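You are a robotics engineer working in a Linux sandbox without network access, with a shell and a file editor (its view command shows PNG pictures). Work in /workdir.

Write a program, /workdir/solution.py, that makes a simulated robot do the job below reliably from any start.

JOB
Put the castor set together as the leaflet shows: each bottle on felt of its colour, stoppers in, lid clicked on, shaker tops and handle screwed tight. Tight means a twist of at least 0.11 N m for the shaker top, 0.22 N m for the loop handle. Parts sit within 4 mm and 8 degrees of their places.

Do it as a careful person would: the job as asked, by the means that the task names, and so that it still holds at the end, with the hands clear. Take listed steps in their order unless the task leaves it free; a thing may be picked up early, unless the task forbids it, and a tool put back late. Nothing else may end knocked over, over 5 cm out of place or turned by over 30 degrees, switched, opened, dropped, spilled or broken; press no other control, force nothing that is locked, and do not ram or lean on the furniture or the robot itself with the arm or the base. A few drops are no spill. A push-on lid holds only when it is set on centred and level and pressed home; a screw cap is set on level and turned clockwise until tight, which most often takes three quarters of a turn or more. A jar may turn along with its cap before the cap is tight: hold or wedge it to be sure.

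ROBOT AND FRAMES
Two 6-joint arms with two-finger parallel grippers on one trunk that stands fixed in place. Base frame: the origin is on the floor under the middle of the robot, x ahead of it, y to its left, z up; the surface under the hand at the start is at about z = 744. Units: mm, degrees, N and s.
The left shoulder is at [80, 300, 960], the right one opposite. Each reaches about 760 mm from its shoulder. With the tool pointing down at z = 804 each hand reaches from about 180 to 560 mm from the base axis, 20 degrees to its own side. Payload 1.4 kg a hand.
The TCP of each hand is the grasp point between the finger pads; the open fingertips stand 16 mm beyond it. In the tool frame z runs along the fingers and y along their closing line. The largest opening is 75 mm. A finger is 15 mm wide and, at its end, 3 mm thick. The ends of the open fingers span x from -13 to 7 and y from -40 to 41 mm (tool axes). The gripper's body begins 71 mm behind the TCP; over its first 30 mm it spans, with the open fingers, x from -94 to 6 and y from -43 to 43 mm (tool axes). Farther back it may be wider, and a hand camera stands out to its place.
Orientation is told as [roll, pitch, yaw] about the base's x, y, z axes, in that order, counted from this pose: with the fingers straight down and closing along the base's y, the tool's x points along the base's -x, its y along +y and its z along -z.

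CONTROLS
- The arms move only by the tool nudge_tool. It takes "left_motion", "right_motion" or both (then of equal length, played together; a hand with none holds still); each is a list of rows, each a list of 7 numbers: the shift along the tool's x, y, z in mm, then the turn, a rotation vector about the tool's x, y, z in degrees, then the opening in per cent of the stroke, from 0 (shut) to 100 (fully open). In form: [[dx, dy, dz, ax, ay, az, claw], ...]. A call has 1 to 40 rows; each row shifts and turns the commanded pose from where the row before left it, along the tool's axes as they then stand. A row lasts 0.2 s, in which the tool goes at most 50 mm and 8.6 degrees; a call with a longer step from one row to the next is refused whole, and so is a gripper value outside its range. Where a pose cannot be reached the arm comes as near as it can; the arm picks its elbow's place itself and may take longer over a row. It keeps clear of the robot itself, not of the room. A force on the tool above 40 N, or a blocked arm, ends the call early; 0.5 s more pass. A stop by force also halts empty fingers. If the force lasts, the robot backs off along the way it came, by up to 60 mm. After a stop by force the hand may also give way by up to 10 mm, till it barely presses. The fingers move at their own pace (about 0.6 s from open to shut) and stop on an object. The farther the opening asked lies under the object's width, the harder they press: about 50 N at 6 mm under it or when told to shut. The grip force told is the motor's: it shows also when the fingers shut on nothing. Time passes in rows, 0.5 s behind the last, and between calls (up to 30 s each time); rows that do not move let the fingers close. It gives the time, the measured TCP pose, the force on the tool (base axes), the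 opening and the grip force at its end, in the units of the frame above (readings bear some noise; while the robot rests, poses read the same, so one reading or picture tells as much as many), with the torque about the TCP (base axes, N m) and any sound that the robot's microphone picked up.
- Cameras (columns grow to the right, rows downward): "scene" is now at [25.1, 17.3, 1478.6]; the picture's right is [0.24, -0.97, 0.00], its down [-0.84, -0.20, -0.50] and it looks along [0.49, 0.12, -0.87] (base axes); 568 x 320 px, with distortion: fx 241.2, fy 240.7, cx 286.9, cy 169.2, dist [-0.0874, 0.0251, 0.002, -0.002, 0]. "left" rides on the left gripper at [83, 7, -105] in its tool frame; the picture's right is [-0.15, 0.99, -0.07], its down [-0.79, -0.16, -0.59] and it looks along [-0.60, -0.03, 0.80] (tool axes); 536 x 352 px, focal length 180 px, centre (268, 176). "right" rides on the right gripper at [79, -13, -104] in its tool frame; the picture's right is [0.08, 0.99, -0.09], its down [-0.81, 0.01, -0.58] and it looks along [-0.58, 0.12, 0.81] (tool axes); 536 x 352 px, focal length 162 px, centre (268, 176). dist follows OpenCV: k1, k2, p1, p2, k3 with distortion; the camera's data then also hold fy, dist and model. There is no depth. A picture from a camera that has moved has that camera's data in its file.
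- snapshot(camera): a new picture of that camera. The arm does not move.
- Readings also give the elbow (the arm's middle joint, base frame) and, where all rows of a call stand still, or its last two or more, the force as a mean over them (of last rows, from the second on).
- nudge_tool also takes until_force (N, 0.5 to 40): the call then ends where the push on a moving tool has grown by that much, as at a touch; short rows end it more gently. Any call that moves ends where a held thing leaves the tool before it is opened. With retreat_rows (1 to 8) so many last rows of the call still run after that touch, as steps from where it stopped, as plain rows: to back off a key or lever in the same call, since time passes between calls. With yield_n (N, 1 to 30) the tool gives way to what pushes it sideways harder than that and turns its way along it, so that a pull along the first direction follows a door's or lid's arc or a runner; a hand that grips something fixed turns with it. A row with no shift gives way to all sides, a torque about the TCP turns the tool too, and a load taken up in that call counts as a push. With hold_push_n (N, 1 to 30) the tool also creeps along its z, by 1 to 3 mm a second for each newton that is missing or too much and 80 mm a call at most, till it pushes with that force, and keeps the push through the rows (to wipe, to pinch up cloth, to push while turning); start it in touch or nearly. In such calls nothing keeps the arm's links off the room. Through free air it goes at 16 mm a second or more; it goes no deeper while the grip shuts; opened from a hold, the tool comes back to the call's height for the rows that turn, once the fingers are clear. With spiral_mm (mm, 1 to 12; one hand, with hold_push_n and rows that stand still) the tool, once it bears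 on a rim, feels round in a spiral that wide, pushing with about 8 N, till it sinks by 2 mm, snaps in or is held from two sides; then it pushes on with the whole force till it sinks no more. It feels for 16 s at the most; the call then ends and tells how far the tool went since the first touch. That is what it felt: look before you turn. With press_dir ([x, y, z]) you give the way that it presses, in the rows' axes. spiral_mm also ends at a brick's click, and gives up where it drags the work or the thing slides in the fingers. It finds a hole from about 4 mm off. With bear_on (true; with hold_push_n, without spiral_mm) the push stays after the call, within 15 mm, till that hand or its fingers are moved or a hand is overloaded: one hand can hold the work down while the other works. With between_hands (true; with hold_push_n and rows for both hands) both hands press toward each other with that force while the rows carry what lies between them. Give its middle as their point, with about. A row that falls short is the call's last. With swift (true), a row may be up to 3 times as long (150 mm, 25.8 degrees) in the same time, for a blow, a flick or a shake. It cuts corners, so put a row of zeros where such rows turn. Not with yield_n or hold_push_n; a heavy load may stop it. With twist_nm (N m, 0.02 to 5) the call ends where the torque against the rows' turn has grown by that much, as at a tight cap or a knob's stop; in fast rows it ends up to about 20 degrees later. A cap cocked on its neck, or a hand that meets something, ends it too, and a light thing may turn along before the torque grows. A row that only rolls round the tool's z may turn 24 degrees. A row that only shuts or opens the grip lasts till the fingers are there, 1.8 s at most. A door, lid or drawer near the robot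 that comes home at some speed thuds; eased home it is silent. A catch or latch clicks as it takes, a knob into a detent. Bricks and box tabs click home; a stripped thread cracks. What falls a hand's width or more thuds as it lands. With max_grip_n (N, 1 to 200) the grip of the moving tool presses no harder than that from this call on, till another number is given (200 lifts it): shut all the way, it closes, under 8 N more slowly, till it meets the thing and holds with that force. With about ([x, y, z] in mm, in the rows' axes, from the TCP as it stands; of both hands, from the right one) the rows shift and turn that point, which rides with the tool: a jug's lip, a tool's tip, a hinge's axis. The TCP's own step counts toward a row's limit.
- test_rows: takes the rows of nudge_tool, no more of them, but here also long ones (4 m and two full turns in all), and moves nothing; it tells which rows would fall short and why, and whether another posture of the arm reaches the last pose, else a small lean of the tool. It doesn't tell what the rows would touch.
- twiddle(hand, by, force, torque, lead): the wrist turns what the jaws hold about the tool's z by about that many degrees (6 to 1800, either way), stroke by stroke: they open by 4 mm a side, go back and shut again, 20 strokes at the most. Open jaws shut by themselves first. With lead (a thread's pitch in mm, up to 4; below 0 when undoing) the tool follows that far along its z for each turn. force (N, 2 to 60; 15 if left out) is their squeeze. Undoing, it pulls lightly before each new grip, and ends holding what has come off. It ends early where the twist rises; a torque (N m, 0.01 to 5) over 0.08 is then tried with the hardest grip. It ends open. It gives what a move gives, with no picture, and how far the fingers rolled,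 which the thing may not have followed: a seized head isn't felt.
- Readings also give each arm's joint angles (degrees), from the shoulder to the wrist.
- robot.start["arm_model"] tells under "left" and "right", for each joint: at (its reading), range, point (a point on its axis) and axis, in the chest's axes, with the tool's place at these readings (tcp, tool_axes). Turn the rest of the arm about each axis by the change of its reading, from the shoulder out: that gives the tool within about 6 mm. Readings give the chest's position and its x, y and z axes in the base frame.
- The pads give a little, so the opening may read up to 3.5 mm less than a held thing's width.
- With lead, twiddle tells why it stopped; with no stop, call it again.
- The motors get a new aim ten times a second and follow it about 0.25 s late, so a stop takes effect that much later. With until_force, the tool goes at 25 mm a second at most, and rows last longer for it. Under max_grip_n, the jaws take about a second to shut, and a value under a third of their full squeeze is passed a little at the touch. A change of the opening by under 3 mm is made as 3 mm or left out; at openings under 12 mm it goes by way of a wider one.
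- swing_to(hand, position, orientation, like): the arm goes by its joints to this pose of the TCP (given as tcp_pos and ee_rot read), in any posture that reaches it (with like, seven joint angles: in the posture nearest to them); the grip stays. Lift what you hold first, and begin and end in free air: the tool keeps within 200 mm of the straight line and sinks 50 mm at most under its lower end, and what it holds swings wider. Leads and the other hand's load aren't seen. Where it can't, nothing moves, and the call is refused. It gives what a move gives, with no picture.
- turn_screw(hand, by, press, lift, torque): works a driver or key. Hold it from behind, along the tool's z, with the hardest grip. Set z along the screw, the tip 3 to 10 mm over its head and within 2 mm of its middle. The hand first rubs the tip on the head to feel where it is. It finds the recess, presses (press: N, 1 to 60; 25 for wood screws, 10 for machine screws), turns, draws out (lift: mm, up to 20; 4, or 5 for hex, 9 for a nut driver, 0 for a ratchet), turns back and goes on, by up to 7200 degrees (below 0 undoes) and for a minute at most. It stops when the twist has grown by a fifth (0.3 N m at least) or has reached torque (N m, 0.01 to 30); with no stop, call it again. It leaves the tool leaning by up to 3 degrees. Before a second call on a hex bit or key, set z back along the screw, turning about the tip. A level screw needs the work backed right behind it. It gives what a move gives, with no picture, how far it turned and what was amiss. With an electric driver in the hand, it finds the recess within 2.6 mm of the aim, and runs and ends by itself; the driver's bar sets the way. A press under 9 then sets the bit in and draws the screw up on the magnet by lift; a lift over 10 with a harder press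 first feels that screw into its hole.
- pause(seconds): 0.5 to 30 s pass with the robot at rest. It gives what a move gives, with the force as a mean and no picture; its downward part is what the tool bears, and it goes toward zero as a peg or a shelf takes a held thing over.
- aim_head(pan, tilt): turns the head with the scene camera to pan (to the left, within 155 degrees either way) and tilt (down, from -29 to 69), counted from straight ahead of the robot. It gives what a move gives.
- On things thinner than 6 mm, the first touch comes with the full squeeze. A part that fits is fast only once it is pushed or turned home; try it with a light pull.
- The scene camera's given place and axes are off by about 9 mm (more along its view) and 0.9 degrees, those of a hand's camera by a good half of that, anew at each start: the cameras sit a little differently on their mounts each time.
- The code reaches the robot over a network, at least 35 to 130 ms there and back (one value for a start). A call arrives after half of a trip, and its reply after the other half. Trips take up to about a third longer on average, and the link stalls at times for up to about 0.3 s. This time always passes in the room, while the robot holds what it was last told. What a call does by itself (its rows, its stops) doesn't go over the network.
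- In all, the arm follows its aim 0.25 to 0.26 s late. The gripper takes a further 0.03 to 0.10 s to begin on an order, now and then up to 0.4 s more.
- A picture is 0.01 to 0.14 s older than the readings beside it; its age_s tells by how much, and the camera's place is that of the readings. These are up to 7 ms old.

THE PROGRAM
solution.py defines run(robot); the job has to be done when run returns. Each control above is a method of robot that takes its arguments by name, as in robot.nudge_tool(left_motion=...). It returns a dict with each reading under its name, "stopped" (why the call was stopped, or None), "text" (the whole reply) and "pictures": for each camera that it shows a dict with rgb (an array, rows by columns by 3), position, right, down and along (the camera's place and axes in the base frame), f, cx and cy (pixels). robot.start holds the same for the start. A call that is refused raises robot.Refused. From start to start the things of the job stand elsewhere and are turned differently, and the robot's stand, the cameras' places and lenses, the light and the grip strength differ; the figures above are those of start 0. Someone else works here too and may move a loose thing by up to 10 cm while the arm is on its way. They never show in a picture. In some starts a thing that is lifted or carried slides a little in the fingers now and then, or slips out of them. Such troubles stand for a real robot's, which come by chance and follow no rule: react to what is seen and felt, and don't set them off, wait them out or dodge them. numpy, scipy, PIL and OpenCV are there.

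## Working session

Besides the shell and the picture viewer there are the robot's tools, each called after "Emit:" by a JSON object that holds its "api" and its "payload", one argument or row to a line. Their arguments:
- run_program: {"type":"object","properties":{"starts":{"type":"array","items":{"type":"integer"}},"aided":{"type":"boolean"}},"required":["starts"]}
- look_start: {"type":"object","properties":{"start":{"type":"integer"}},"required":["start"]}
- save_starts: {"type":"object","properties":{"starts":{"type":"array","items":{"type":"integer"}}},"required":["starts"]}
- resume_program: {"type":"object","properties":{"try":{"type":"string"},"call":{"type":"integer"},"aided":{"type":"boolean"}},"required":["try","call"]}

Start 0 reads:
time_s: 0.0
left_tcp_pos: [322.3, 308.5, 986.6]
left_ee_rot: [0.1, -0.6, -1.4]
left_wrist_force: [-0.5, -0.3, 0.0]
left_wrist_torque: [-0.01, 0.0, 0.0]
left_grip_width: 75.0
left_grip_force: 0.0
left_joint angles: [-1.4, 6.9, 0.0, 95.7, 76.8, 90.1, -2.8]
left_elbow: [111.0, 300.9, 1222.1]
right_tcp_pos: [307.4, -305.8, 982.9]
right_ee_rot: [-1.0, -0.6, 0.3]
right_wrist_force: [0.0, 0.5, 1.0]
right_wrist_torque: [-0.04, -0.01, 0.01]
right_grip_width: 75.0
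right_grip_force: 0.1
right_joint angles: [-0.6, 3.6, 0.0, 100.1, 75.6, 91.0, -0.8]
right_elbow: [97.0, -300.1, 1223.0]
chest position: [0.2, 0.1, 960.1]
chest axes: [[1.0, 0.0, 0.0], [0.0, 1.0, 0.0], [0.0, 0.0, 1.0]]
head pan, tilt: [13.6, 59.9]
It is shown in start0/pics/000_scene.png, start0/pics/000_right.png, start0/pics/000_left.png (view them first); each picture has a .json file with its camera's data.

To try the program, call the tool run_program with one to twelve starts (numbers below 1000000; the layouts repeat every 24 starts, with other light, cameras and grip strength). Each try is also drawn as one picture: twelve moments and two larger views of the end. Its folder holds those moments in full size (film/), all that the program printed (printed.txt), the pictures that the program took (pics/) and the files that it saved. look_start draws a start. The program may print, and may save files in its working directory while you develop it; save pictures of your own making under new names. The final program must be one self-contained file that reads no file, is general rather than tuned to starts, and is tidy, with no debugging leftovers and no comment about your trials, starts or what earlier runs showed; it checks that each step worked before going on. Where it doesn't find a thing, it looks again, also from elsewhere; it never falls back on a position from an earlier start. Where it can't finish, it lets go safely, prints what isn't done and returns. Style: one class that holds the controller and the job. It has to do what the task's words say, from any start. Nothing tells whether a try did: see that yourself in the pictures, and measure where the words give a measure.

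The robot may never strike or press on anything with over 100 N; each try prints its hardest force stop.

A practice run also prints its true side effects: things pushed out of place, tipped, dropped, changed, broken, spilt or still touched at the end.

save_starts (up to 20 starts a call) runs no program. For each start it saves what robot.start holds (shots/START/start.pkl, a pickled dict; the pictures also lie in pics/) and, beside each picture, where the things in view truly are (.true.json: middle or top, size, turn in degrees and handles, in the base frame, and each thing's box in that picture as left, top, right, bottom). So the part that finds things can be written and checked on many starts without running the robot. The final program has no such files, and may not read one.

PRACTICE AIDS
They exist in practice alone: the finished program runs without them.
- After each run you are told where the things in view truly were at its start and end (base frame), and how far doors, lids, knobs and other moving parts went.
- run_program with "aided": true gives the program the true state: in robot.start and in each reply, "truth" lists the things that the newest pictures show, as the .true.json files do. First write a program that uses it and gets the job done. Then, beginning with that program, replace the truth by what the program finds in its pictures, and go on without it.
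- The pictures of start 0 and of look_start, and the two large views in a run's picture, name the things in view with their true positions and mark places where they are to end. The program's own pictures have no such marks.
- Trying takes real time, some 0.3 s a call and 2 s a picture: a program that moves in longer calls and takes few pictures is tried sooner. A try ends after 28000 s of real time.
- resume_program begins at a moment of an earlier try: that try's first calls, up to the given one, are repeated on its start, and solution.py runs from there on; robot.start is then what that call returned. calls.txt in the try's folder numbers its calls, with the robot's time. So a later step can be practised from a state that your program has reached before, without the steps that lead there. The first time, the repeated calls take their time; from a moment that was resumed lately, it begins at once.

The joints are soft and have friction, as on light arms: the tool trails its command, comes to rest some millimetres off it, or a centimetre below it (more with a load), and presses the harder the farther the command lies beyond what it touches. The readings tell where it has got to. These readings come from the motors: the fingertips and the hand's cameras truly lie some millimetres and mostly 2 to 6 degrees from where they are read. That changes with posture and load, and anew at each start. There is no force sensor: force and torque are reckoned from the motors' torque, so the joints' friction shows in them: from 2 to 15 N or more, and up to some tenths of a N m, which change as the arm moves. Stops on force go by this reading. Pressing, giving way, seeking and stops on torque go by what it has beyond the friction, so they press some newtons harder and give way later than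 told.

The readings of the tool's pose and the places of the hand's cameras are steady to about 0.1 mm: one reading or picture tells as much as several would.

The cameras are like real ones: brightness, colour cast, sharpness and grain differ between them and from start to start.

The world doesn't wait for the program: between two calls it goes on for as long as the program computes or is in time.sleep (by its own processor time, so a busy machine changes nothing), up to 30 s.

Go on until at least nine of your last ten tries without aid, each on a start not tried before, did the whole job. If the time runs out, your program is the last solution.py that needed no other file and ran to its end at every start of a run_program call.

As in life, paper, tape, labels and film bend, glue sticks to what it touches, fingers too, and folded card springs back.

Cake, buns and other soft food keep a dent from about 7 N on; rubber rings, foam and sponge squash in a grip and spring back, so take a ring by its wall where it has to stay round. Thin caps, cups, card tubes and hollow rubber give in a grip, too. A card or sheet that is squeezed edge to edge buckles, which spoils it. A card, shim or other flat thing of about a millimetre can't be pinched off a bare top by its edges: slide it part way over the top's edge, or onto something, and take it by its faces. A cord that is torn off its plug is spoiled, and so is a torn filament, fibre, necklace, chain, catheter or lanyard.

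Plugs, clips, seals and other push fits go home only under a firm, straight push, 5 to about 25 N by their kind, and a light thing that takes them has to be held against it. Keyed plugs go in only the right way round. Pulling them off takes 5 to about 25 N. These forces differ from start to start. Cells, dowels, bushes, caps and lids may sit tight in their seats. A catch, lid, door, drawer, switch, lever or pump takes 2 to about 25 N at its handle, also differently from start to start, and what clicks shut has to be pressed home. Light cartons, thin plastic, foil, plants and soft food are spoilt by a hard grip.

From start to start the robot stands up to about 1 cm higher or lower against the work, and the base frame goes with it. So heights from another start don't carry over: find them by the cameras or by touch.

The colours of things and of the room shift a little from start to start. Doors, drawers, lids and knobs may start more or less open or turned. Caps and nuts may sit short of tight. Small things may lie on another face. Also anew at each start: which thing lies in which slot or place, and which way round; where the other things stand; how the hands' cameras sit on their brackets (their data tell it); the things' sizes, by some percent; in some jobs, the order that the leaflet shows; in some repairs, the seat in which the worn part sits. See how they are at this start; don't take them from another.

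```bash
cd /workdir; ls -laR . | head -50; cat start0/pics/*.json; nproc; free -g; python3 -c "import cv2, numpy, scipy; print(cv2.__version__, numpy.__version__, scipy.__version__)"
```

```text
.:
total 16
drwxr-xr-x  4 agent agent 4096 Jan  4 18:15 .
drwxr-xr-x 22 root  root  4096 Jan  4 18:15 ..
drwxr-xr-x  2 agent agent 4096 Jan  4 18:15 pics
drwxr-xr-x  3 agent agent 4096 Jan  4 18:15 start0

./pics:
total 8
drwxr-xr-x 2 agent agent 4096 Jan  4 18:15 .
drwxr-xr-x 4 agent agent 4096 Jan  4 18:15 ..

./start0:
total 12
drwxr-xr-x 3 agent agent 4096 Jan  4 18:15 .
drwxr-xr-x 4 agent agent 4096 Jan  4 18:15 ..
drwxr-xr-x 2 agent agent 4096 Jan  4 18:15 pics

./start0/pics:
total 864
drwxr-xr-x 2 agent agent   4096 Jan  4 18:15 .
drwxr-xr-x 3 agent agent   4096 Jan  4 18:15 ..
-rw-r--r-- 1 agent agent    197 Jan  1  1970 000_left.json
-rw-r--r-- 1 agent agent 263429 Jan  1  1970 000_left.png
-rw-r--r-- 1 agent agent    195 Jan  1  1970 000_right.json
-rw-r--r-- 1 agent agent 308418 Jan  1  1970 000_right.png
-rw-r--r-- 1 agent agent    269 Jan  1  1970 000_scene.json
-rw-r--r-- 1 agent agent 283067 Jan  1  1970 000_scene.png
{"position": [238.1, 318.0, 1091.2], "right": [0.1722, 0.9819, 0.0785], "down": [0.7764, -0.1843, 0.6026], "along": [0.6062, -0.0428, -0.7942], "f": 180.1, "cx": 268.0, "cy": 176.0, "age_s": 0.031}{"position": [227.2, -318.0, 1086.1], "right": [-0.086, 0.9933, 0.0768], "down": [0.806, 0.0241, 0.5914], "along": [0.5856, 0.1128, -0.8027], "f": 161.8, "cx": 268.0, "cy": 176.0, "age_s": 0.021}{"position": [25.1, 17.3, 1478.6], "right": [0.236, -0.9718, 0.0], "down": [-0.8409, -0.2042, -0.5011], "along": [0.487, 0.1183, -0.8654], "f": 241.2, "cx": 286.9, "cy": 169.2, "fy": 240.7, "dist": [-0.0874, 0.0251, 0.002, -0.002, 0], "model": "radial", "age_s": 0.048}2
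               total        used        free      shared  buff/cache   available
Mem:               3           0           3           0           0           3
Swap:              0           0           0
4.12.0 2.3.5 1.16.1
```

View /workdir/start0/pics/000_scene.png

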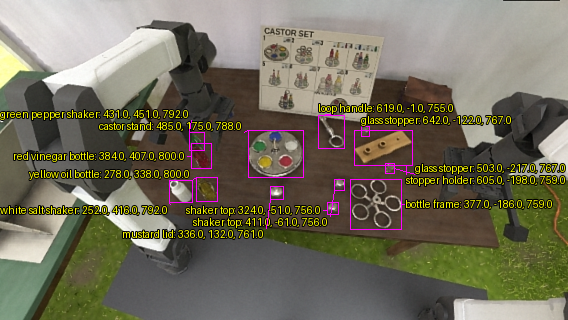

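View /workdir/start0/pics/000_right.png

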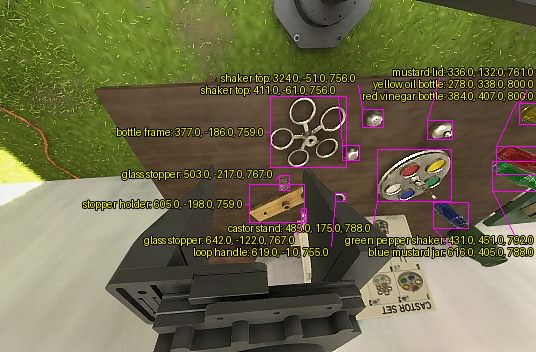

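View /workdir/start0/pics/000_left.png

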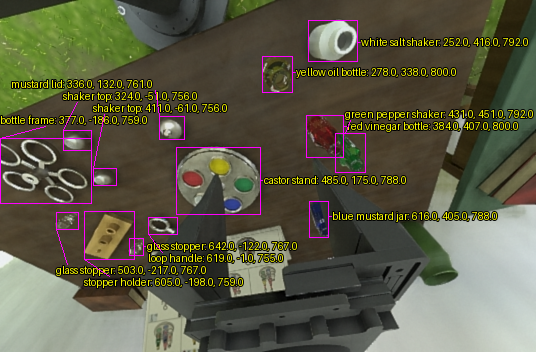

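Emit:
{"api": "save_starts", "payload": {
  "starts": [0,1,2,3,4,5,6,7,8,9,10,11,12,13,14,15,16,17,18,19]
}}

```text
shots/0: start.pkl, pics/000_scene.true.json, pics/000_right.true.json, pics/000_left.true.json
shots/1: start.pkl, pics/000_scene.true.json, pics/000_right.true.json, pics/000_left.true.json
shots/2: start.pkl, pics/000_scene.true.json, pics/000_right.true.json, pics/000_left.true.json
shots/3: start.pkl, pics/000_scene.true.json, pics/000_right.true.json, pics/000_left.true.json
shots/4: start.pkl, pics/000_scene.true.json, pics/000_right.true.json, pics/000_left.true.json
shots/5: start.pkl, pics/000_scene.true.json, pics/000_right.true.json, pics/000_left.true.json
shots/6: start.pkl, pics/000_scene.true.json, pics/000_right.true.json, pics/000_left.true.json
shots/7: start.pkl, pics/000_scene.true.json, pics/000_right.true.json, pics/000_left.true.json
shots/8: start.pkl, pics/000_scene.true.json, pics/000_right.true.json, pics/000_left.true.json
shots/9: start.pkl, pics/000_scene.true.json, pics/000_right.true.json, pics/000_left.true.json
shots/10: start.pkl, pics/000_scene.true.json, pics/000_right.true.json, pics/000_left.true.json
shots/11: start.pkl, pics/000_scene.true.json, pics/000_right.true.json, pics/000_left.true.json
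shots/12: start.pkl, pics/000_scene.true.json, pics/000_right.true.json, pics/000_left.true.json
shots/13: start.pkl, pics/000_scene.true.json, pics/000_right.true.json, pics/000_left.true.json
shots/14: start.pkl, pics/000_scene.true.json, pics/000_right.true.json, pics/000_left.true.json
shots/15: start.pkl, pics/000_scene.true.json, pics/000_right.true.json, pics/000_left.true.json
shots/16: start.pkl, pics/000_scene.true.json, pics/000_right.true.json, pics/000_left.true.json
shots/17: start.pkl, pics/000_scene.true.json, pics/000_right.true.json, pics/000_left.true.json
shots/18: start.pkl, pics/000_scene.true.json, pics/000_right.true.json, pics/000_left.true.json
shots/19: start.pkl, pics/000_scene.true.json, pics/000_right.true.json, pics/000_left.true.json
```

```bash
cd /workdir; ls -R shots | head -30; ls pics | head; cat shots/0/*/*scene*.true.json shots/0/*scene*.true.json
```

```text
shots:
0
1
10
11
12
13
14
15
16
17
18
19
2
3
4
5
6
7
8
9

shots/0:
pics
start.pkl

shots/0/pics:
000_left.json
000_left.png
000_left.true.json
{"time_s": 0.0, "things": [{"name": "castor stand", "centre": [485.0, 175.0, 788.0], "size": [194.0, 194.0, 89.0], "yaw": 105.0, "tilt": 0, "foot_top_z": [744.0, 833.0], "box": [248, 130, 303, 177]}, {"name": "bottle frame", "centre": [377.0, -186.0, 759.0], "size": [162.0, 159.0, 30.0], "yaw": 10.0, "tilt": 0, "foot_top_z": [744.0, 774.0], "box": [350, 179, 401, 229]}, {"name": "red vinegar bottle", "centre": [384.0, 407.0, 800.0], "size": [41.0, 41.0, 112.0], "yaw": 62.0, "tilt": 0, "foot_top_z": [744.0, 856.0], "box": [191, 143, 211, 168]}, {"name": "yellow oil bottle", "centre": [278.0, 338.0, 800.0], "size": [41.0, 41.0, 112.0], "yaw": -9.0, "tilt": 0, "foot_top_z": [744.0, 856.0], "box": [196, 177, 217, 201]}, {"name": "green pepper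 shaker", "centre": [431.0, 451.0, 792.0], "size": [41.0, 41.0, 97.0], "yaw": 131.0, "tilt": 0, "foot_top_z": [744.0, 841.0], "box": [189, 132, 204, 150]}, {"name": "white salt shaker", "centre": [252.0, 416.0, 792.0], "size": [41.0, 41.0, 97.0], "yaw": 66.0, "tilt": 0, "foot_top_z": [744.0, 841.0], "box": [169, 180, 192, 202]}, {"name": "blue mustard jar", "centre": [616.0, 405.0, 788.0], "size": [41.0, 41.0, 88.0], "yaw": -3.0, "tilt": 0, "foot_top_z": [744.0, 832.0]}, {"name": "glass stopper", "centre": [642.0, -122.0, 767.0], "size": [24.0, 23.0, 47.0], "yaw": 47.0, "tilt": 0, "foot_top_z": [744.0, 791.0], "box": [361, 126, 369, 136]}, {"name": "glass stopper", "centre": [503.0, -217.0, 767.0], "size": [24.0, 23.0, 47.0], "yaw": -47.0, "tilt": 0, "foot_top_z": [744.0, 791.0], "box": [385, 163, 394, 173]}, {"name": "shaker top", "centre": [411.0, -61.0, 756.0], "size": [34.0, 34.0, 25.0], "yaw": 122.0, "tilt": 0, "foot_top_z": [744.0, 769.0], "box": [334, 179, 344, 190]}, {"name": "shaker top", "centre": [324.0, -51.0, 756.0], "size": [34.0, 34.0, 25.0], "yaw": -51.0, "tilt": 0, "foot_top_z": [744.0, 769.0], "box": [327, 202, 338, 214]}, {"name": "mustard lid", "centre": [336.0, 132.0, 761.0], "size": [41.0, 41.0, 36.0], "yaw": -24.0, "tilt": 0, "foot_top_z": [744.0, 779.0], "box": [270, 186, 283, 199]}, {"name": "loop handle", "centre": [619.0, -1.0, 755.0], "size": [57.0, 26.0, 149.0], "yaw": -53.0, "tilt": 92, "foot_top_z": [739.0, 770.0], "box": [318, 115, 344, 148]}, {"name": "stopper holder", "centre": [605.0, -198.0, 759.0], "size": [215.0, 65.0, 30.0], "yaw": -52.0, "tilt": 0, "foot_top_z": [744.0, 774.0], "box": [354, 130, 412, 165]}]}cat: 'shots/0/*scene*.true.json': No such file or directory
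```

Emit:
{"api": "save_starts", "payload": {
  "starts": [20,21,22,23,24,25,26,27,28,29,30,31,32,33,34,35,36,37,38,39]
}}

```text
shots/20: start.pkl, pics/000_scene.true.json, pics/000_right.true.json, pics/000_left.true.json
shots/21: start.pkl, pics/000_scene.true.json, pics/000_right.true.json, pics/000_left.true.json
shots/22: start.pkl, pics/000_scene.true.json, pics/000_right.true.json, pics/000_left.true.json
shots/23: start.pkl, pics/000_scene.true.json, pics/000_right.true.json, pics/000_left.true.json
shots/24: start.pkl, pics/000_scene.true.json, pics/000_right.true.json, pics/000_left.true.json
shots/25: start.pkl, pics/000_scene.true.json, pics/000_right.true.json, pics/000_left.true.json
shots/26: start.pkl, pics/000_scene.true.json, pics/000_right.true.json, pics/000_left.true.json
shots/27: start.pkl, pics/000_scene.true.json, pics/000_right.true.json, pics/000_left.true.json
shots/28: start.pkl, pics/000_scene.true.json, pics/000_right.true.json, pics/000_left.true.json
shots/29: start.pkl, pics/000_scene.true.json, pics/000_right.true.json, pics/000_left.true.json
shots/30: start.pkl, pics/000_scene.true.json, pics/000_right.true.json, pics/000_left.true.json
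shots/31: start.pkl, pics/000_scene.true.json, pics/000_right.true.json, pics/000_left.true.json
shots/32: start.pkl, pics/000_scene.true.json, pics/000_right.true.json, pics/000_left.true.json
shots/33: start.pkl, pics/000_scene.true.json, pics/000_right.true.json, pics/000_left.true.json
shots/34: start.pkl, pics/000_scene.true.json, pics/000_right.true.json, pics/000_left.true.json
shots/35: start.pkl, pics/000_scene.true.json, pics/000_right.true.json, pics/000_left.true.json
shots/36: start.pkl, pics/000_scene.true.json, pics/000_right.true.json, pics/000_left.true.json
shots/37: start.pkl, pics/000_scene.true.json, pics/000_right.true.json, pics/000_left.true.json
shots/38: start.pkl, pics/000_scene.true.json, pics/000_right.true.json, pics/000_left.true.json
shots/39: start.pkl, pics/000_scene.true.json, pics/000_right.true.json, pics/000_left.true.json
```

```bash
cd /workdir; cat > show.py <<'E'
import pickle,json,numpy as np
d=pickle.load(open('shots/0/start.pkl','rb'))
for k,v in d.items():
    if k!='pictures': print(k,repr(v))
for c,p in d['pictures'].items():
    print(c,{k:(v if k!='rgb' else v.shape) for k,v in p.items()})
E
python3 show.py
python3 - <<'E'
import cv2,numpy as np
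for g in range(2):
  ims=[cv2.imread(f'/workdir/shots/{i}/pics/000_scene.png') for i in range(g*12,g*12+12)]
  for i,im in enumerate(ims): cv2.putText(im,str(g*12+i),(5,20),0,0.7,(0,0,255),2)
  cv2.imwrite(f'/workdir/m{g}.png',np.vstack([np.hstack(ims[r*3:r*3+3]) for r in range(4)]))
E
```

```text
stopped None
text 'time_s: 0.0\nleft_tcp_pos: [322.3, 308.5, 986.6]\nleft_ee_rot: [0.1, -0.6, -1.4]\nleft_wrist_force: [-0.5, -0.3, 0.0]\nleft_wrist_torque: [-0.01, 0.0, 0.0]\nleft_grip_width: 75.0\nleft_grip_force: 0.0\nleft_joint angles: [-1.4, 6.9, 0.0, 95.7, 76.8, 90.1, -2.8]\nleft_elbow: [111.0, 300.9, 1222.1]\nright_tcp_pos: [307.4, -305.8, 982.9]\nright_ee_rot: [-1.0, -0.6, 0.3]\nright_wrist_force: [0.0, 0.5, 1.0]\nright_wrist_torque: [-0.04, -0.01, 0.01]\nright_grip_width: 75.0\nright_grip_force: 0.1\nright_joint angles: [-0.6, 3.6, 0.0, 100.1, 75.6, 91.0, -0.8]\nright_elbow: [97.0, -300.1, 1223.0]\nchest position: [0.2, 0.1, 960.1]\nchest axes: [[1.0, 0.0, 0.0], [0.0, 1.0, 0.0], [0.0, 0.0, 1.0]]\nhead pan, tilt: [13.6, 59.9]'
time_s 0.0
left_tcp_pos [322.3, 308.5, 986.6]
left_ee_rot [0.1, -0.6, -1.4]
left_wrist_force [-0.5, -0.3, 0.0]
left_wrist_torque [-0.01, 0.0, 0.0]
left_grip_width 75.0
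left_grip_force 0.0
left_joint angles [-1.4, 6.9, 0.0, 95.7, 76.8, 90.1, -2.8]
left_elbow [111.0, 300.9, 1222.1]
right_tcp_pos [307.4, -305.8, 982.9]
right_ee_rot [-1.0, -0.6, 0.3]
right_wrist_force [0.0, 0.5, 1.0]
right_wrist_torque [-0.04, -0.01, 0.01]
right_grip_width 75.0
right_grip_force 0.1
right_joint angles [-0.6, 3.6, 0.0, 100.1, 75.6, 91.0, -0.8]
right_elbow [97.0, -300.1, 1223.0]
chest position [0.2, 0.1, 960.1]
chest axes [[1.0, 0.0, 0.0], [0.0, 1.0, 0.0], [0.0, 0.0, 1.0]]
head pan, tilt [13.6, 59.9]
arm_model {'left': {'at': [-1.35, 6.85, 0.0, 95.72, 76.81, 90.07, -2.79], 'range': [[-148.0, 173.0], [-88.0, 118.0], [0.0, 0.0], [2.0, 175.0], [-88.0, 88.0], [2.0, 178.0], [-118.0, 118.0]], 'point': [[60.0, 300.0, -40.9], [80.0, 300.4, 0.0], [80.0, 300.4, 0.0], [111.5, 301.2, 262.1], [363.6, 307.2, 267.3], [403.9, 308.1, 193.7], [364.8, 307.2, 158.0]], 'axis': [[0.0, 0.0, -1.0], [-0.0236, 0.9997, 0.0], [0.0, 0.0, 0.0], [-0.0236, 0.9997, 0.0], [-0.0236, 0.9997, 0.0], [0.9997, 0.0236, 0.0107], [-0.0106, -0.0015, 0.9999]], 'slides': [False, False, False, False, False, False, False], 'tcp': [322.2, 308.5, 26.6], 'tool_axes': [[-0.9996, 0.025, -0.0106], [0.025, 0.9997, 0.0017], [0.0106, 0.0015, -0.9999]]}, 'right': {'at': [-0.55, 3.61, 0.0, 100.11, 75.64, 90.97, -0.84], 'range': [[-148.0, 173.0], [-88.0, 118.0], [0.0, 0.0], [2.0, 175.0], [-88.0, 88.0], [2.0, 178.0], [-118.0, 118.0]], 'point': [[60.0, -300.0, -40.9], [80.0, -300.2, 0.0], [80.0, -300.2, 0.0], [96.6, -300.3, 263.5], [348.9, -302.8, 263.6], [389.2, -303.2, 190.1], [350.1, -303.4, 154.3]], 'axis': [[0.0, 0.0, 1.0], [0.0096, 1.0, 0.0], [0.0, 0.0, 0.0], [0.0096, 1.0, 0.0], [0.0096, 1.0, 0.0], [-0.9999, 0.0096, -0.0111], [0.0109, -0.017, -0.9998]], 'slides': [False, False, False, False, False, False, False],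 'tcp': [307.5, -305.8, 22.9], 'tool_axes': [[-0.9999, -0.005, -0.0108], [-0.0048, 0.9998, -0.0171], [0.0109, -0.017, -0.9998]]}}
scene {'position': array([  25.1,   17.3, 1478.6]), 'right': array([ 0.236 , -0.9718,  0.    ]), 'down': array([-0.8409, -0.2042, -0.5011]), 'along': array([ 0.487 ,  0.1183, -0.8654]), 'f': 241.2, 'cx': 286.9, 'cy': 169.2, 'fy': 240.7, 'dist': array([-0.0874,  0.0251,  0.002 , -0.002 ,  0.    ]), 'model': 'radial', 'age_s': 0.048, 'rgb': (320, 568, 3)}
right {'position': array([ 227.2, -318. , 1086.1]), 'right': array([-0.086 ,  0.9933,  0.0768]), 'down': array([0.806 , 0.0241, 0.5914]), 'along': array([ 0.5856,  0.1128, -0.8027]), 'f': 161.8, 'cx': 268.0, 'cy': 176.0, 'age_s': 0.021, 'rgb': (352, 536, 3)}
left {'position': array([ 238.1,  318. , 1091.2]), 'right': array([0.1722, 0.9819, 0.0785]), 'down': array([ 0.7764, -0.1843,  0.6026]), 'along': array([ 0.6062, -0.0428, -0.7942]), 'f': 180.1, 'cx': 268.0, 'cy': 176.0, 'age_s': 0.031, 'rgb': (352, 536, 3)}
```

View /workdir/m0.png

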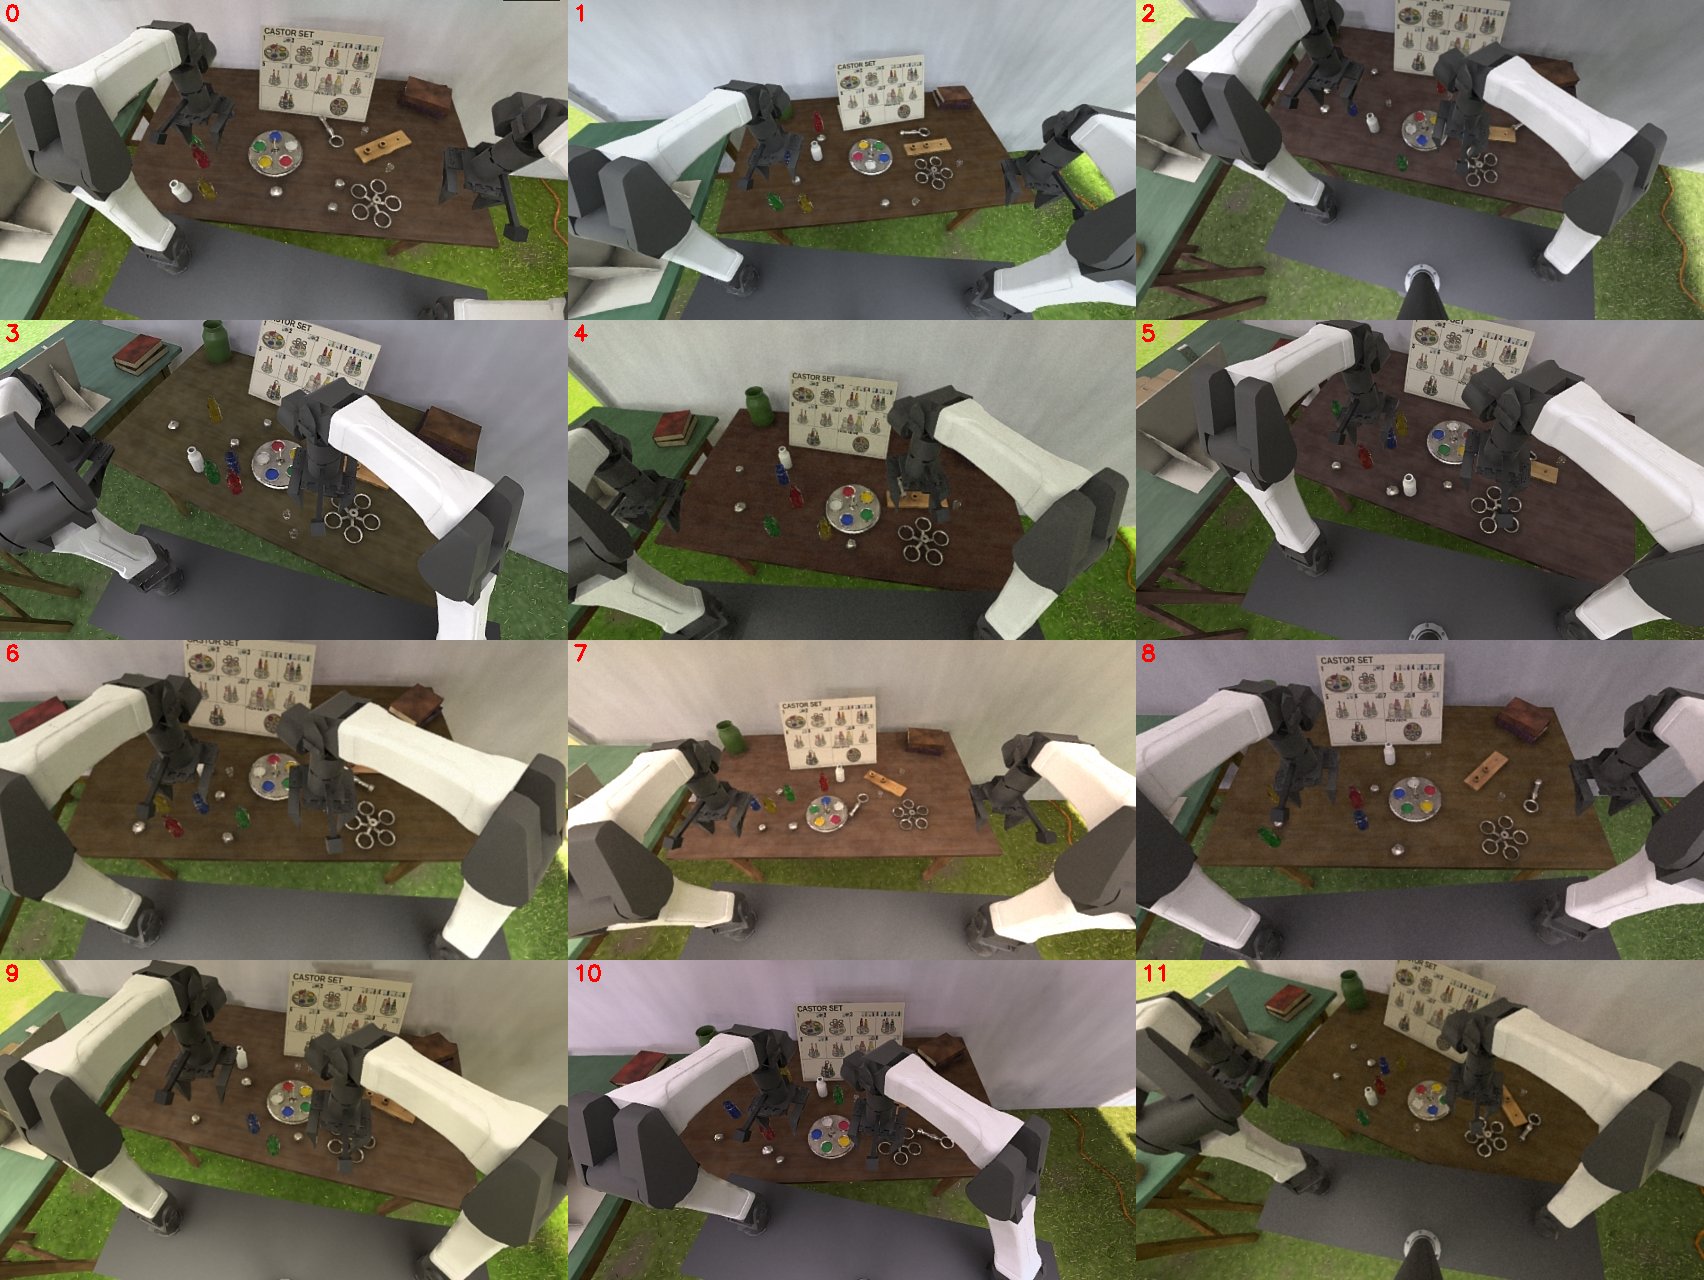

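View /workdir/m1.png

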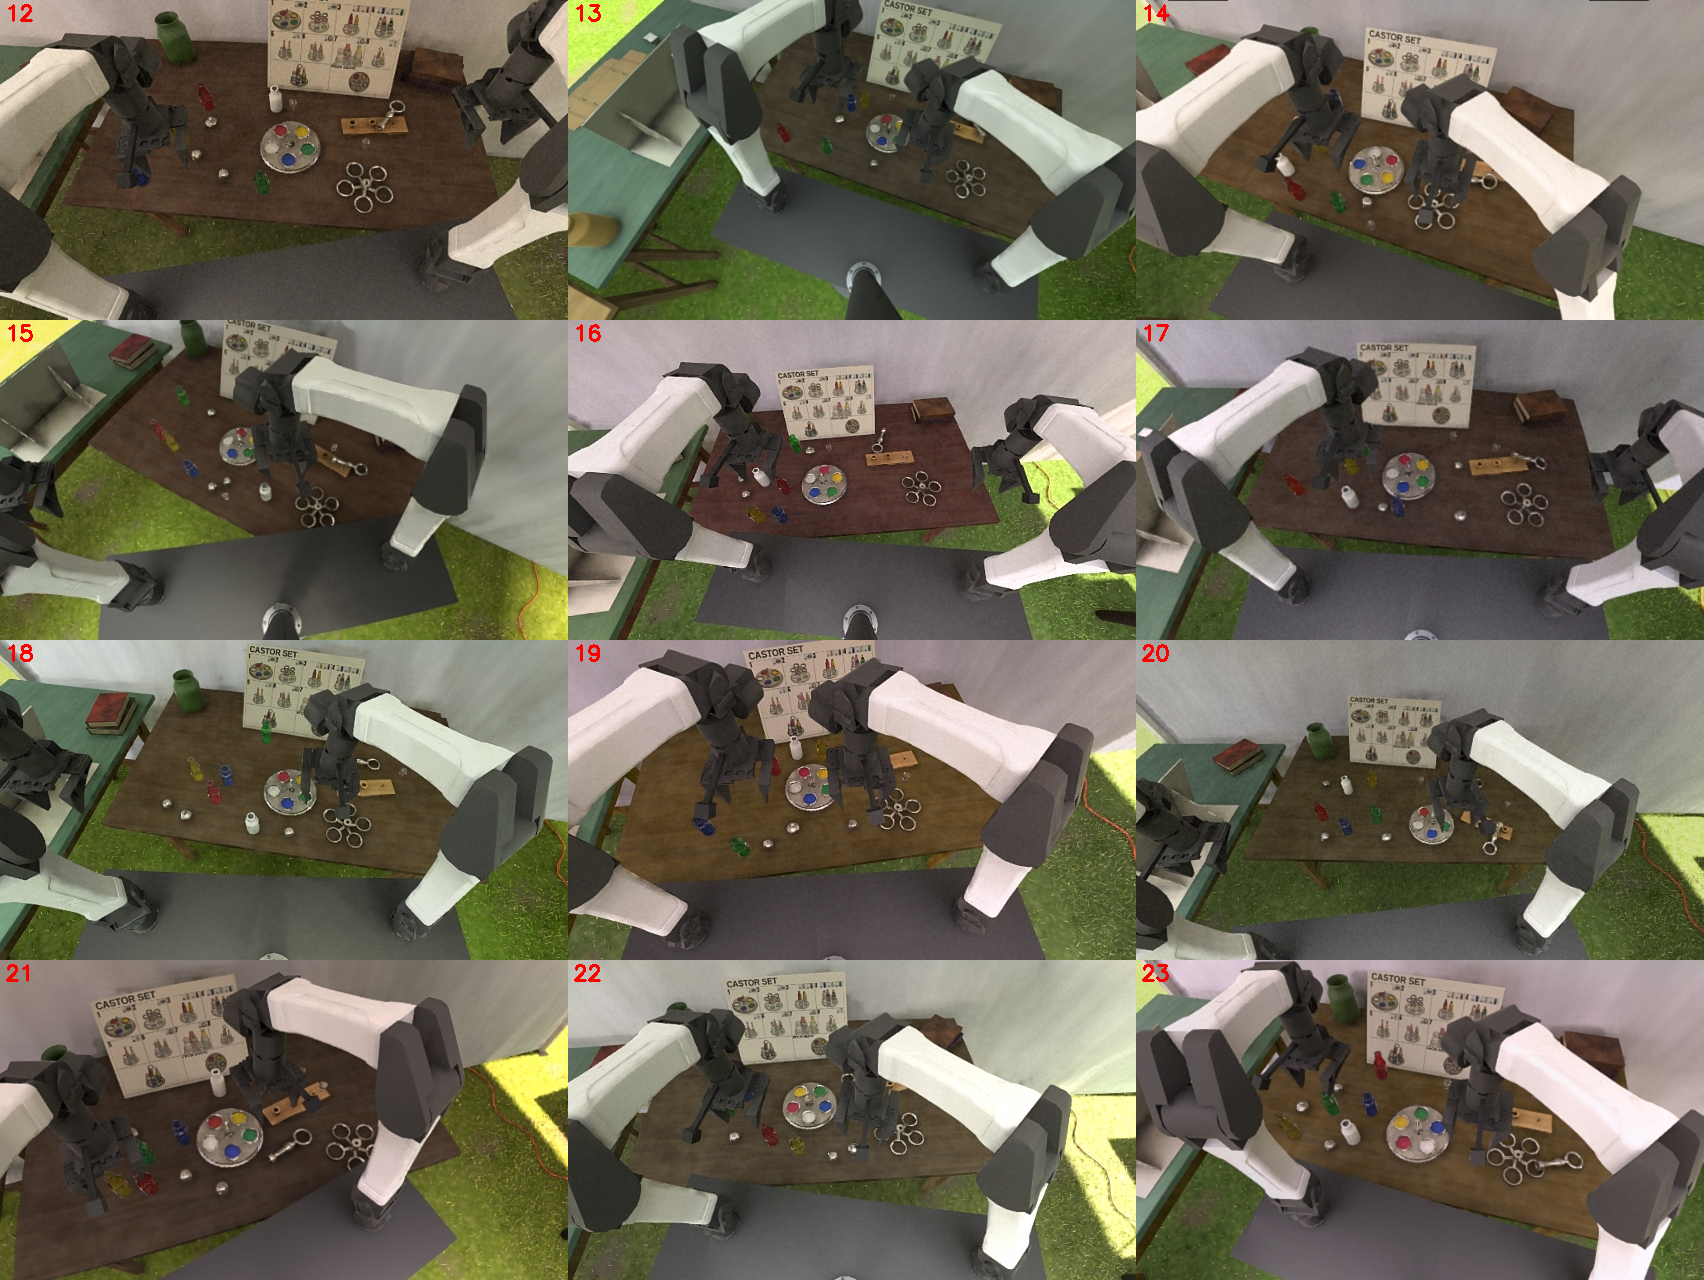

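```bash
cd /workdir; cat > tr.py <<'E'
import json,glob,pickle,numpy as np
def truth(s):
    out=[]
    for c in ['scene','left','right']:
        for t in json.load(open(f'/workdir/shots/{s}/pics/000_{c}.true.json'))['things']:
            if not any(o['name']==t['name'] and o['centre']==t['centre'] for o in out): out.append(t)
    return out
if __name__=='__main__':
  names=['castor stand','bottle frame','loop handle','stopper holder','glass stopper']
  for n in names:
    print(n)
    for s in range(28 if n!='loop handle' else 40):
        print(s,' | '.join(f"{list(map(int,t['centre']))} {list(map(int,t['size']))} y{t['yaw']:.0f} t{t['tilt']} {list(map(int,t['foot_top_z']))}" for t in truth(s) if t['name']==n).replace(', ',','))
E
python3 tr.py
```

```text
castor stand
0 [485,175,788] [194,194,89] y105 t0 [744,833]
1 [584,-10,790] [192,192,88] y-17 t0 [746,834]
2 [446,106,790] [177,177,81] y-90 t0 [750,831]
3 [509,167,781] [194,194,89] y-101 t0 [737,826]
4 [457,10,779] [195,195,90] y-108 t0 [734,824]
5 [573,48,776] [191,191,88] y173 t0 [732,820]
6 [534,76,772] [176,176,81] y-113 t0 [732,813]
7 [474,142,790] [173,173,80] y100 t0 [750,830]
8 [481,-38,778] [175,175,81] y165 t0 [738,818]
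9 [524,71,784] [184,184,85] y-99 t0 [741,826]
10 [394,204,781] [180,180,83] y-165 t0 [740,823]
11 [428,48,786] [168,168,78] y-73 t0 [748,825]
12 [493,-60,784] [186,186,86] y-103 t0 [741,827]
13 [457,62,772] [171,171,79] y-102 t0 [732,811]
14 [423,263,781] [183,183,84] y-172 t0 [739,823]
15 [533,67,771] [167,167,77] y-132 t0 [733,810]
16 [424,189,776] [194,194,90] y-119 t0 [731,821]
17 [464,71,776] [188,188,87] y-105 t0 [732,819]
18 [477,-39,778] [185,185,85] y-101 t0 [735,821]
19 [476,50,788] [179,179,83] y-97 t0 [747,830]
20 [484,-133,778] [178,178,82] y-99 t0 [736,819]
21 [449,-150,776] [194,194,89] y-108 t0 [731,821]
22 [484,196,782] [191,191,88] y-8 t0 [738,826]
23 [374,155,790] [194,194,90] y26 t0 [745,835]
24 [485,175,788] [194,194,89] y105 t0 [744,833]
25 [584,-9,790] [192,192,88] y-17 t0 [746,834]
26 [446,107,790] [177,177,81] y-90 t0 [750,831]
27 [509,167,781] [194,194,89] y-101 t0 [737,826]
bottle frame
0 [377,-186,759] [162,159,30] y10 t0 [744,774]
1 [514,-273,761] [160,157,30] y-74 t0 [746,776]
2 [347,-108,763] [148,145,27] y115 t0 [749,777]
3 [390,-85,752] [162,159,30] y139 t0 [737,767]
4 [344,-222,749] [163,160,30] y82 t0 [734,765]
5 [339,-133,747] [160,157,30] y-111 t0 [732,762]
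6 [375,-208,745] [147,144,27] y-114 t0 [732,759]
7 [479,-206,763] [145,142,27] y25 t0 [750,777]
8 [320,-292,751] [147,144,27] y-149 t0 [738,765]
9 [406,-130,756] [154,151,29] y-143 t0 [741,770]
10 [405,-44,754] [151,148,28] y-79 t0 [740,768]
11 [313,-159,761] [141,138,26] y-168 t0 [748,774]
12 [330,-247,755] [156,153,29] y106 t0 [741,770]
13 [367,-260,746] [143,140,27] y43 t0 [732,759]
14 [349,49,753] [153,150,28] y-106 t0 [739,767]
15 [254,-164,746] [139,137,26] y8 t0 [733,759]
16 [425,-224,746] [163,160,30] y-60 t0 [731,761]
17 [367,-316,747] [158,155,29] y156 t0 [732,761]
18 [357,-226,750] [155,152,29] y4 t0 [735,764]
19 [371,-216,761] [150,147,28] y-62 t0 [747,775]
20 [684,-325,750] [149,146,28] y-91 t0 [736,764]
21 [236,-446,746] [162,159,30] y-51 t0 [731,761]
22 [427,-120,752] [160,157,30] y54 t0 [738,767]
23 [372,-142,760] [162,160,30] y-91 t0 [745,775]
24 [377,-186,759] [162,159,30] y10 t0 [744,774]
25 [514,-273,761] [160,157,30] y-74 t0 [746,776]
26 [347,-108,763] [148,145,27] y115 t0 [749,777]
27 [390,-85,752] [162,159,30] y139 t0 [737,767]
loop handle
0 [619,-1,755] [57,26,149] y-53 t92 [739,770]
1 [738,-215,757] [57,26,147] y11 t92 [742,772]
2 [565,-262,763] [52,24,136] y46 t100 [739,788]
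3 [617,-33,750] [57,26,149] y-156 t90 [726,773]
4 [563,-161,750] [58,26,150] y99 t100 [724,775]
5 [601,-190,745] [56,26,147] y-34 t90 [721,768]
6 [533,-166,745] [52,23,135] y150 t88 [730,760]
7 [517,15,760] [51,23,133] y62 t92 [746,773]
8 [463,-437,748] [52,23,135] y-120 t92 [734,761]
9 [628,-316,752] [54,24,141] y-32 t92 [738,766]
10 [460,-170,750] [53,24,138] y-13 t92 [736,764]
11 [371,-314,757] [50,22,129] y59 t92 [744,770]
12 [550,-394,764] [55,25,143] y41 t92 [749,779]
13 [602,-256,746] [50,23,131] y122 t100 [722,770]
14 [483,-54,750] [54,24,141] y12 t90 [729,772]
15 [385,-304,753] [49,22,128] y-30 t92 [740,767]
16 [677,-42,742] [57,26,150] y-105 t92 [727,758]
17 [539,-363,752] [56,25,145] y-5 t104 [721,784]
18 [612,-308,746] [55,25,142] y-7 t92 [731,760]
19 [658,-135,757] [53,24,138] y-63 t92 [743,771]
20 [389,-354,751] [53,24,137] y-126 t100 [727,774]
21 [334,-285,742] [57,26,149] y9 t92 [727,757]
22 [608,34,753] [56,26,147] y170 t100 [728,778]
23 [398,-266,757] [57,26,149] y27 t97 [735,779]
24 [619,-1,755] [57,26,149] y-53 t92 [739,770]
25 [738,-215,757] [57,26,147] y11 t92 [742,772]
26 [565,-262,763] [52,24,136] y46 t100 [739,788]
27 [617,-33,750] [57,26,149] y-156 t90 [726,773]
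28 [563,-161,750] [58,26,150] y99 t100 [724,775]
29 [601,-190,745] [56,26,147] y-34 t90 [721,768]
30 [533,-166,745] [52,23,135] y150 t88 [730,760]
31 [517,15,760] [51,23,133] y62 t92 [746,773]
32 [463,-437,748] [52,23,135] y-120 t92 [734,761]
33 [628,-316,752] [54,24,141] y-31 t92 [738,766]
34 [460,-170,750] [53,24,138] y-13 t92 [736,764]
35 [371,-314,757] [50,22,129] y59 t92 [744,770]
36 [550,-394,764] [55,25,143] y41 t92 [749,779]
37 [602,-256,746] [50,23,131] y122 t100 [722,770]
38 [483,-54,750] [54,24,141] y12 t90 [729,772]
39 [385,-303,753] [49,22,128] y-30 t92 [740,767]
stopper holder
0 [605,-198,759] [215,65,30] y-52 t0 [744,774]
1 
2 [488,-135,763] [196,59,27] y-83 t0 [749,777]
3 [554,-85,752] [215,65,30] y-99 t0 [737,767]
4 [496,-220,749] [216,65,30] y-90 t0 [734,765]
5 [528,-219,747] [213,64,30] y-98 t0 [732,762]
6 [588,-171,745] [195,59,27] y-87 t0 [732,759]
7 
8 [585,-301,751] [195,58,27] y-47 t0 [738,765]
9 [564,-259,756] [204,61,29] y-111 t0 [741,770]
10 [631,-38,754] [200,60,28] y-20 t0 [740,768]
11 [457,-238,761] [187,56,26] y-150 t0 [748,774]
12 [525,-335,755] [207,62,29] y-97 t0 [741,770]
13 [559,-201,746] [190,57,27] y-93 t0 [732,759]
14 [528,-39,753] [203,61,28] y-81 t0 [739,767]
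15 [432,-231,746] [185,56,26] y-134 t0 [733,759]
16 [578,-89,746] [216,65,30] y-79 t0 [731,761]
17 [517,-247,747] [209,63,29] y-81 t0 [732,761]
18 [499,-304,750] [206,62,29] y-85 t0 [735,764]
19 [557,-213,761] [199,60,28] y-78 t0 [747,775]
20 [456,-347,750] [198,59,28] y56 t0 [736,764]
21 [451,-380,746] [216,65,30] y-88 t0 [731,761]
22 [603,-85,752] [213,64,30] y-60 t0 [738,767]
23 [513,-127,760] [216,65,30] y-86 t0 [745,775]
24 [605,-198,759] [215,65,30] y-52 t0 [744,774]
25 
26 [488,-135,763] [196,59,27] y-83 t0 [749,777]
27 [554,-85,752] [215,65,30] y-99 t0 [737,767]
glass stopper
0 [642,-122,767] [24,23,47] y47 t0 [744,791] | [503,-217,767] [24,23,47] y-47 t0 [744,791]
1 [371,-184,769] [23,23,47] y2 t0 [746,793] | [560,-387,769] [23,23,47] y85 t0 [746,793]
2 [518,271,771] [22,21,43] y-130 t0 [749,793] | [617,44,771] [22,21,43] y-177 t0 [749,793]
3 [330,96,760] [24,23,47] y165 t0 [737,784] | [278,63,760] [24,23,47] y62 t0 [737,784]
4 [464,-351,758] [24,23,48] y-142 t0 [734,782] | [574,-275,758] [24,23,48] y49 t0 [734,782]
5 [568,-330,755] [23,23,47] y-48 t0 [732,779] | [461,-178,755] [23,23,47] y-169 t0 [732,779]
6 [525,221,753] [21,21,43] y80 t0 [732,775] | [645,-126,753] [21,21,43] y124 t0 [732,775]
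7 [563,-76,771] [21,21,42] y-56 t0 [750,792] | [694,-181,771] [21,21,42] y112 t0 [750,792]
8 [457,-318,759] [21,21,43] y-4 t0 [738,780] | [651,-95,759] [21,21,43] y-52 t0 [738,780]
9 [667,76,764] [22,22,45] y-52 t0 [741,786] | [663,26,764] [22,22,45] y-15 t0 [741,786]
10 [565,150,762] [22,21,44] y-106 t0 [740,784] | [678,62,762] [22,21,44] y-78 t0 [740,784]
11 [503,-291,768] [21,20,41] y-160 t0 [748,789] | [303,77,768] [21,20,41] y6 t0 [748,789]
12 [452,-282,764] [23,22,45] y75 t0 [741,786] | [641,-92,764] [23,22,45] y-153 t0 [741,786]
13 [610,92,753] [21,20,42] y23 t0 [732,774] | [622,-181,753] [21,20,42] y72 t0 [732,774]
14 [233,199,761] [22,22,45] y-81 t0 [739,783] | [575,-12,761] [22,22,45] y41 t0 [739,783]
15 [331,130,753] [20,20,41] y61 t0 [733,774] | [463,-263,753] [20,20,41] y-66 t0 [733,774]
16 [564,-153,768] [24,23,48] y54 t0 [744,792] | [602,193,755] [24,23,48] y43 t0 [731,779]
17 [632,-82,755] [23,22,46] y-78 t0 [732,778] | [582,-239,755] [23,22,46] y141 t0 [732,778]
18 [547,-198,758] [23,22,45] y-76 t0 [735,781] | [561,-447,758] [23,22,45] y70 t0 [735,781]
19 [525,-190,781] [22,21,44] y-21 t0 [759,803] | [486,-258,769] [22,21,44] y-138 t0 [747,791]
20 [702,-120,758] [22,21,43] y-137 t0 [736,780] | [531,-455,758] [22,21,43] y-128 t0 [736,780]
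21 [443,-471,768] [24,23,47] y134 t0 [744,792] | [536,-453,755] [24,23,47] y153 t0 [731,779]
22 [638,-43,761] [23,23,47] y86 t0 [738,784] | [541,-14,774] [23,23,47] y-15 t0 [750,797]
23 [599,-172,769] [24,23,47] y0 t0 [745,793] | [563,113,769] [24,23,47] y-125 t0 [745,793]
24 [642,-122,767] [24,23,47] y47 t0 [744,791] | [503,-217,767] [24,23,47] y-47 t0 [744,791]
25 [371,-183,769] [23,23,47] y2 t0 [746,793] | [561,-386,769] [23,23,47] y85 t0 [746,793]
26 [518,271,771] [22,21,43] y-130 t0 [749,793] | [617,44,771] [22,21,43] y-177 t0 [749,793]
27 [330,96,760] [24,23,47] y165 t0 [737,784] | [278,63,760] [24,23,47] y62 t0 [737,784]
```

Emit:
{"api": "look_start", "payload": {
  "start": 12
}}

```text
time_s: 0.0
left_tcp_pos: [335.2, 211.6, 979.6]
left_ee_rot: [-0.5, -0.6, -0.3]
left_wrist_force: [0.0, -0.2, -0.2]
left_wrist_torque: [0.01, -0.01, -0.01]
left_grip_width: 75.0
left_grip_force: 0.2
left_joint angles: [15.3, 12.2, 0.0, 91.0, 76.1, 89.7, 15.0]
left_elbow: [133.0, 280.0, 1217.8]
right_tcp_pos: [275.7, -440.3, 1004.6]
right_ee_rot: [0.1, 1.1, -0.9]
right_wrist_force: [0.3, 0.7, -0.1]
right_wrist_torque: [0.0, 0.04, -0.03]
right_grip_width: 75.0
right_grip_force: 0.1
right_joint angles: [-28.2, 6.2, 0.0, 92.6, 82.2, 90.4, -27.3]
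right_elbow: [103.0, -322.9, 1221.9]
chest position: [-0.0, 0.1, 960.1]
chest axes: [[1.0, -0.0004, 0.0], [0.0004, 1.0, 0.0], [0.0, 0.0, 1.0]]
head pan, tilt: [-9.4, 61.3]
pictures: runs/003_start12/pics/000_scene.png, runs/003_start12/pics/000_right.png, runs/003_start12/pics/000_left.png
```

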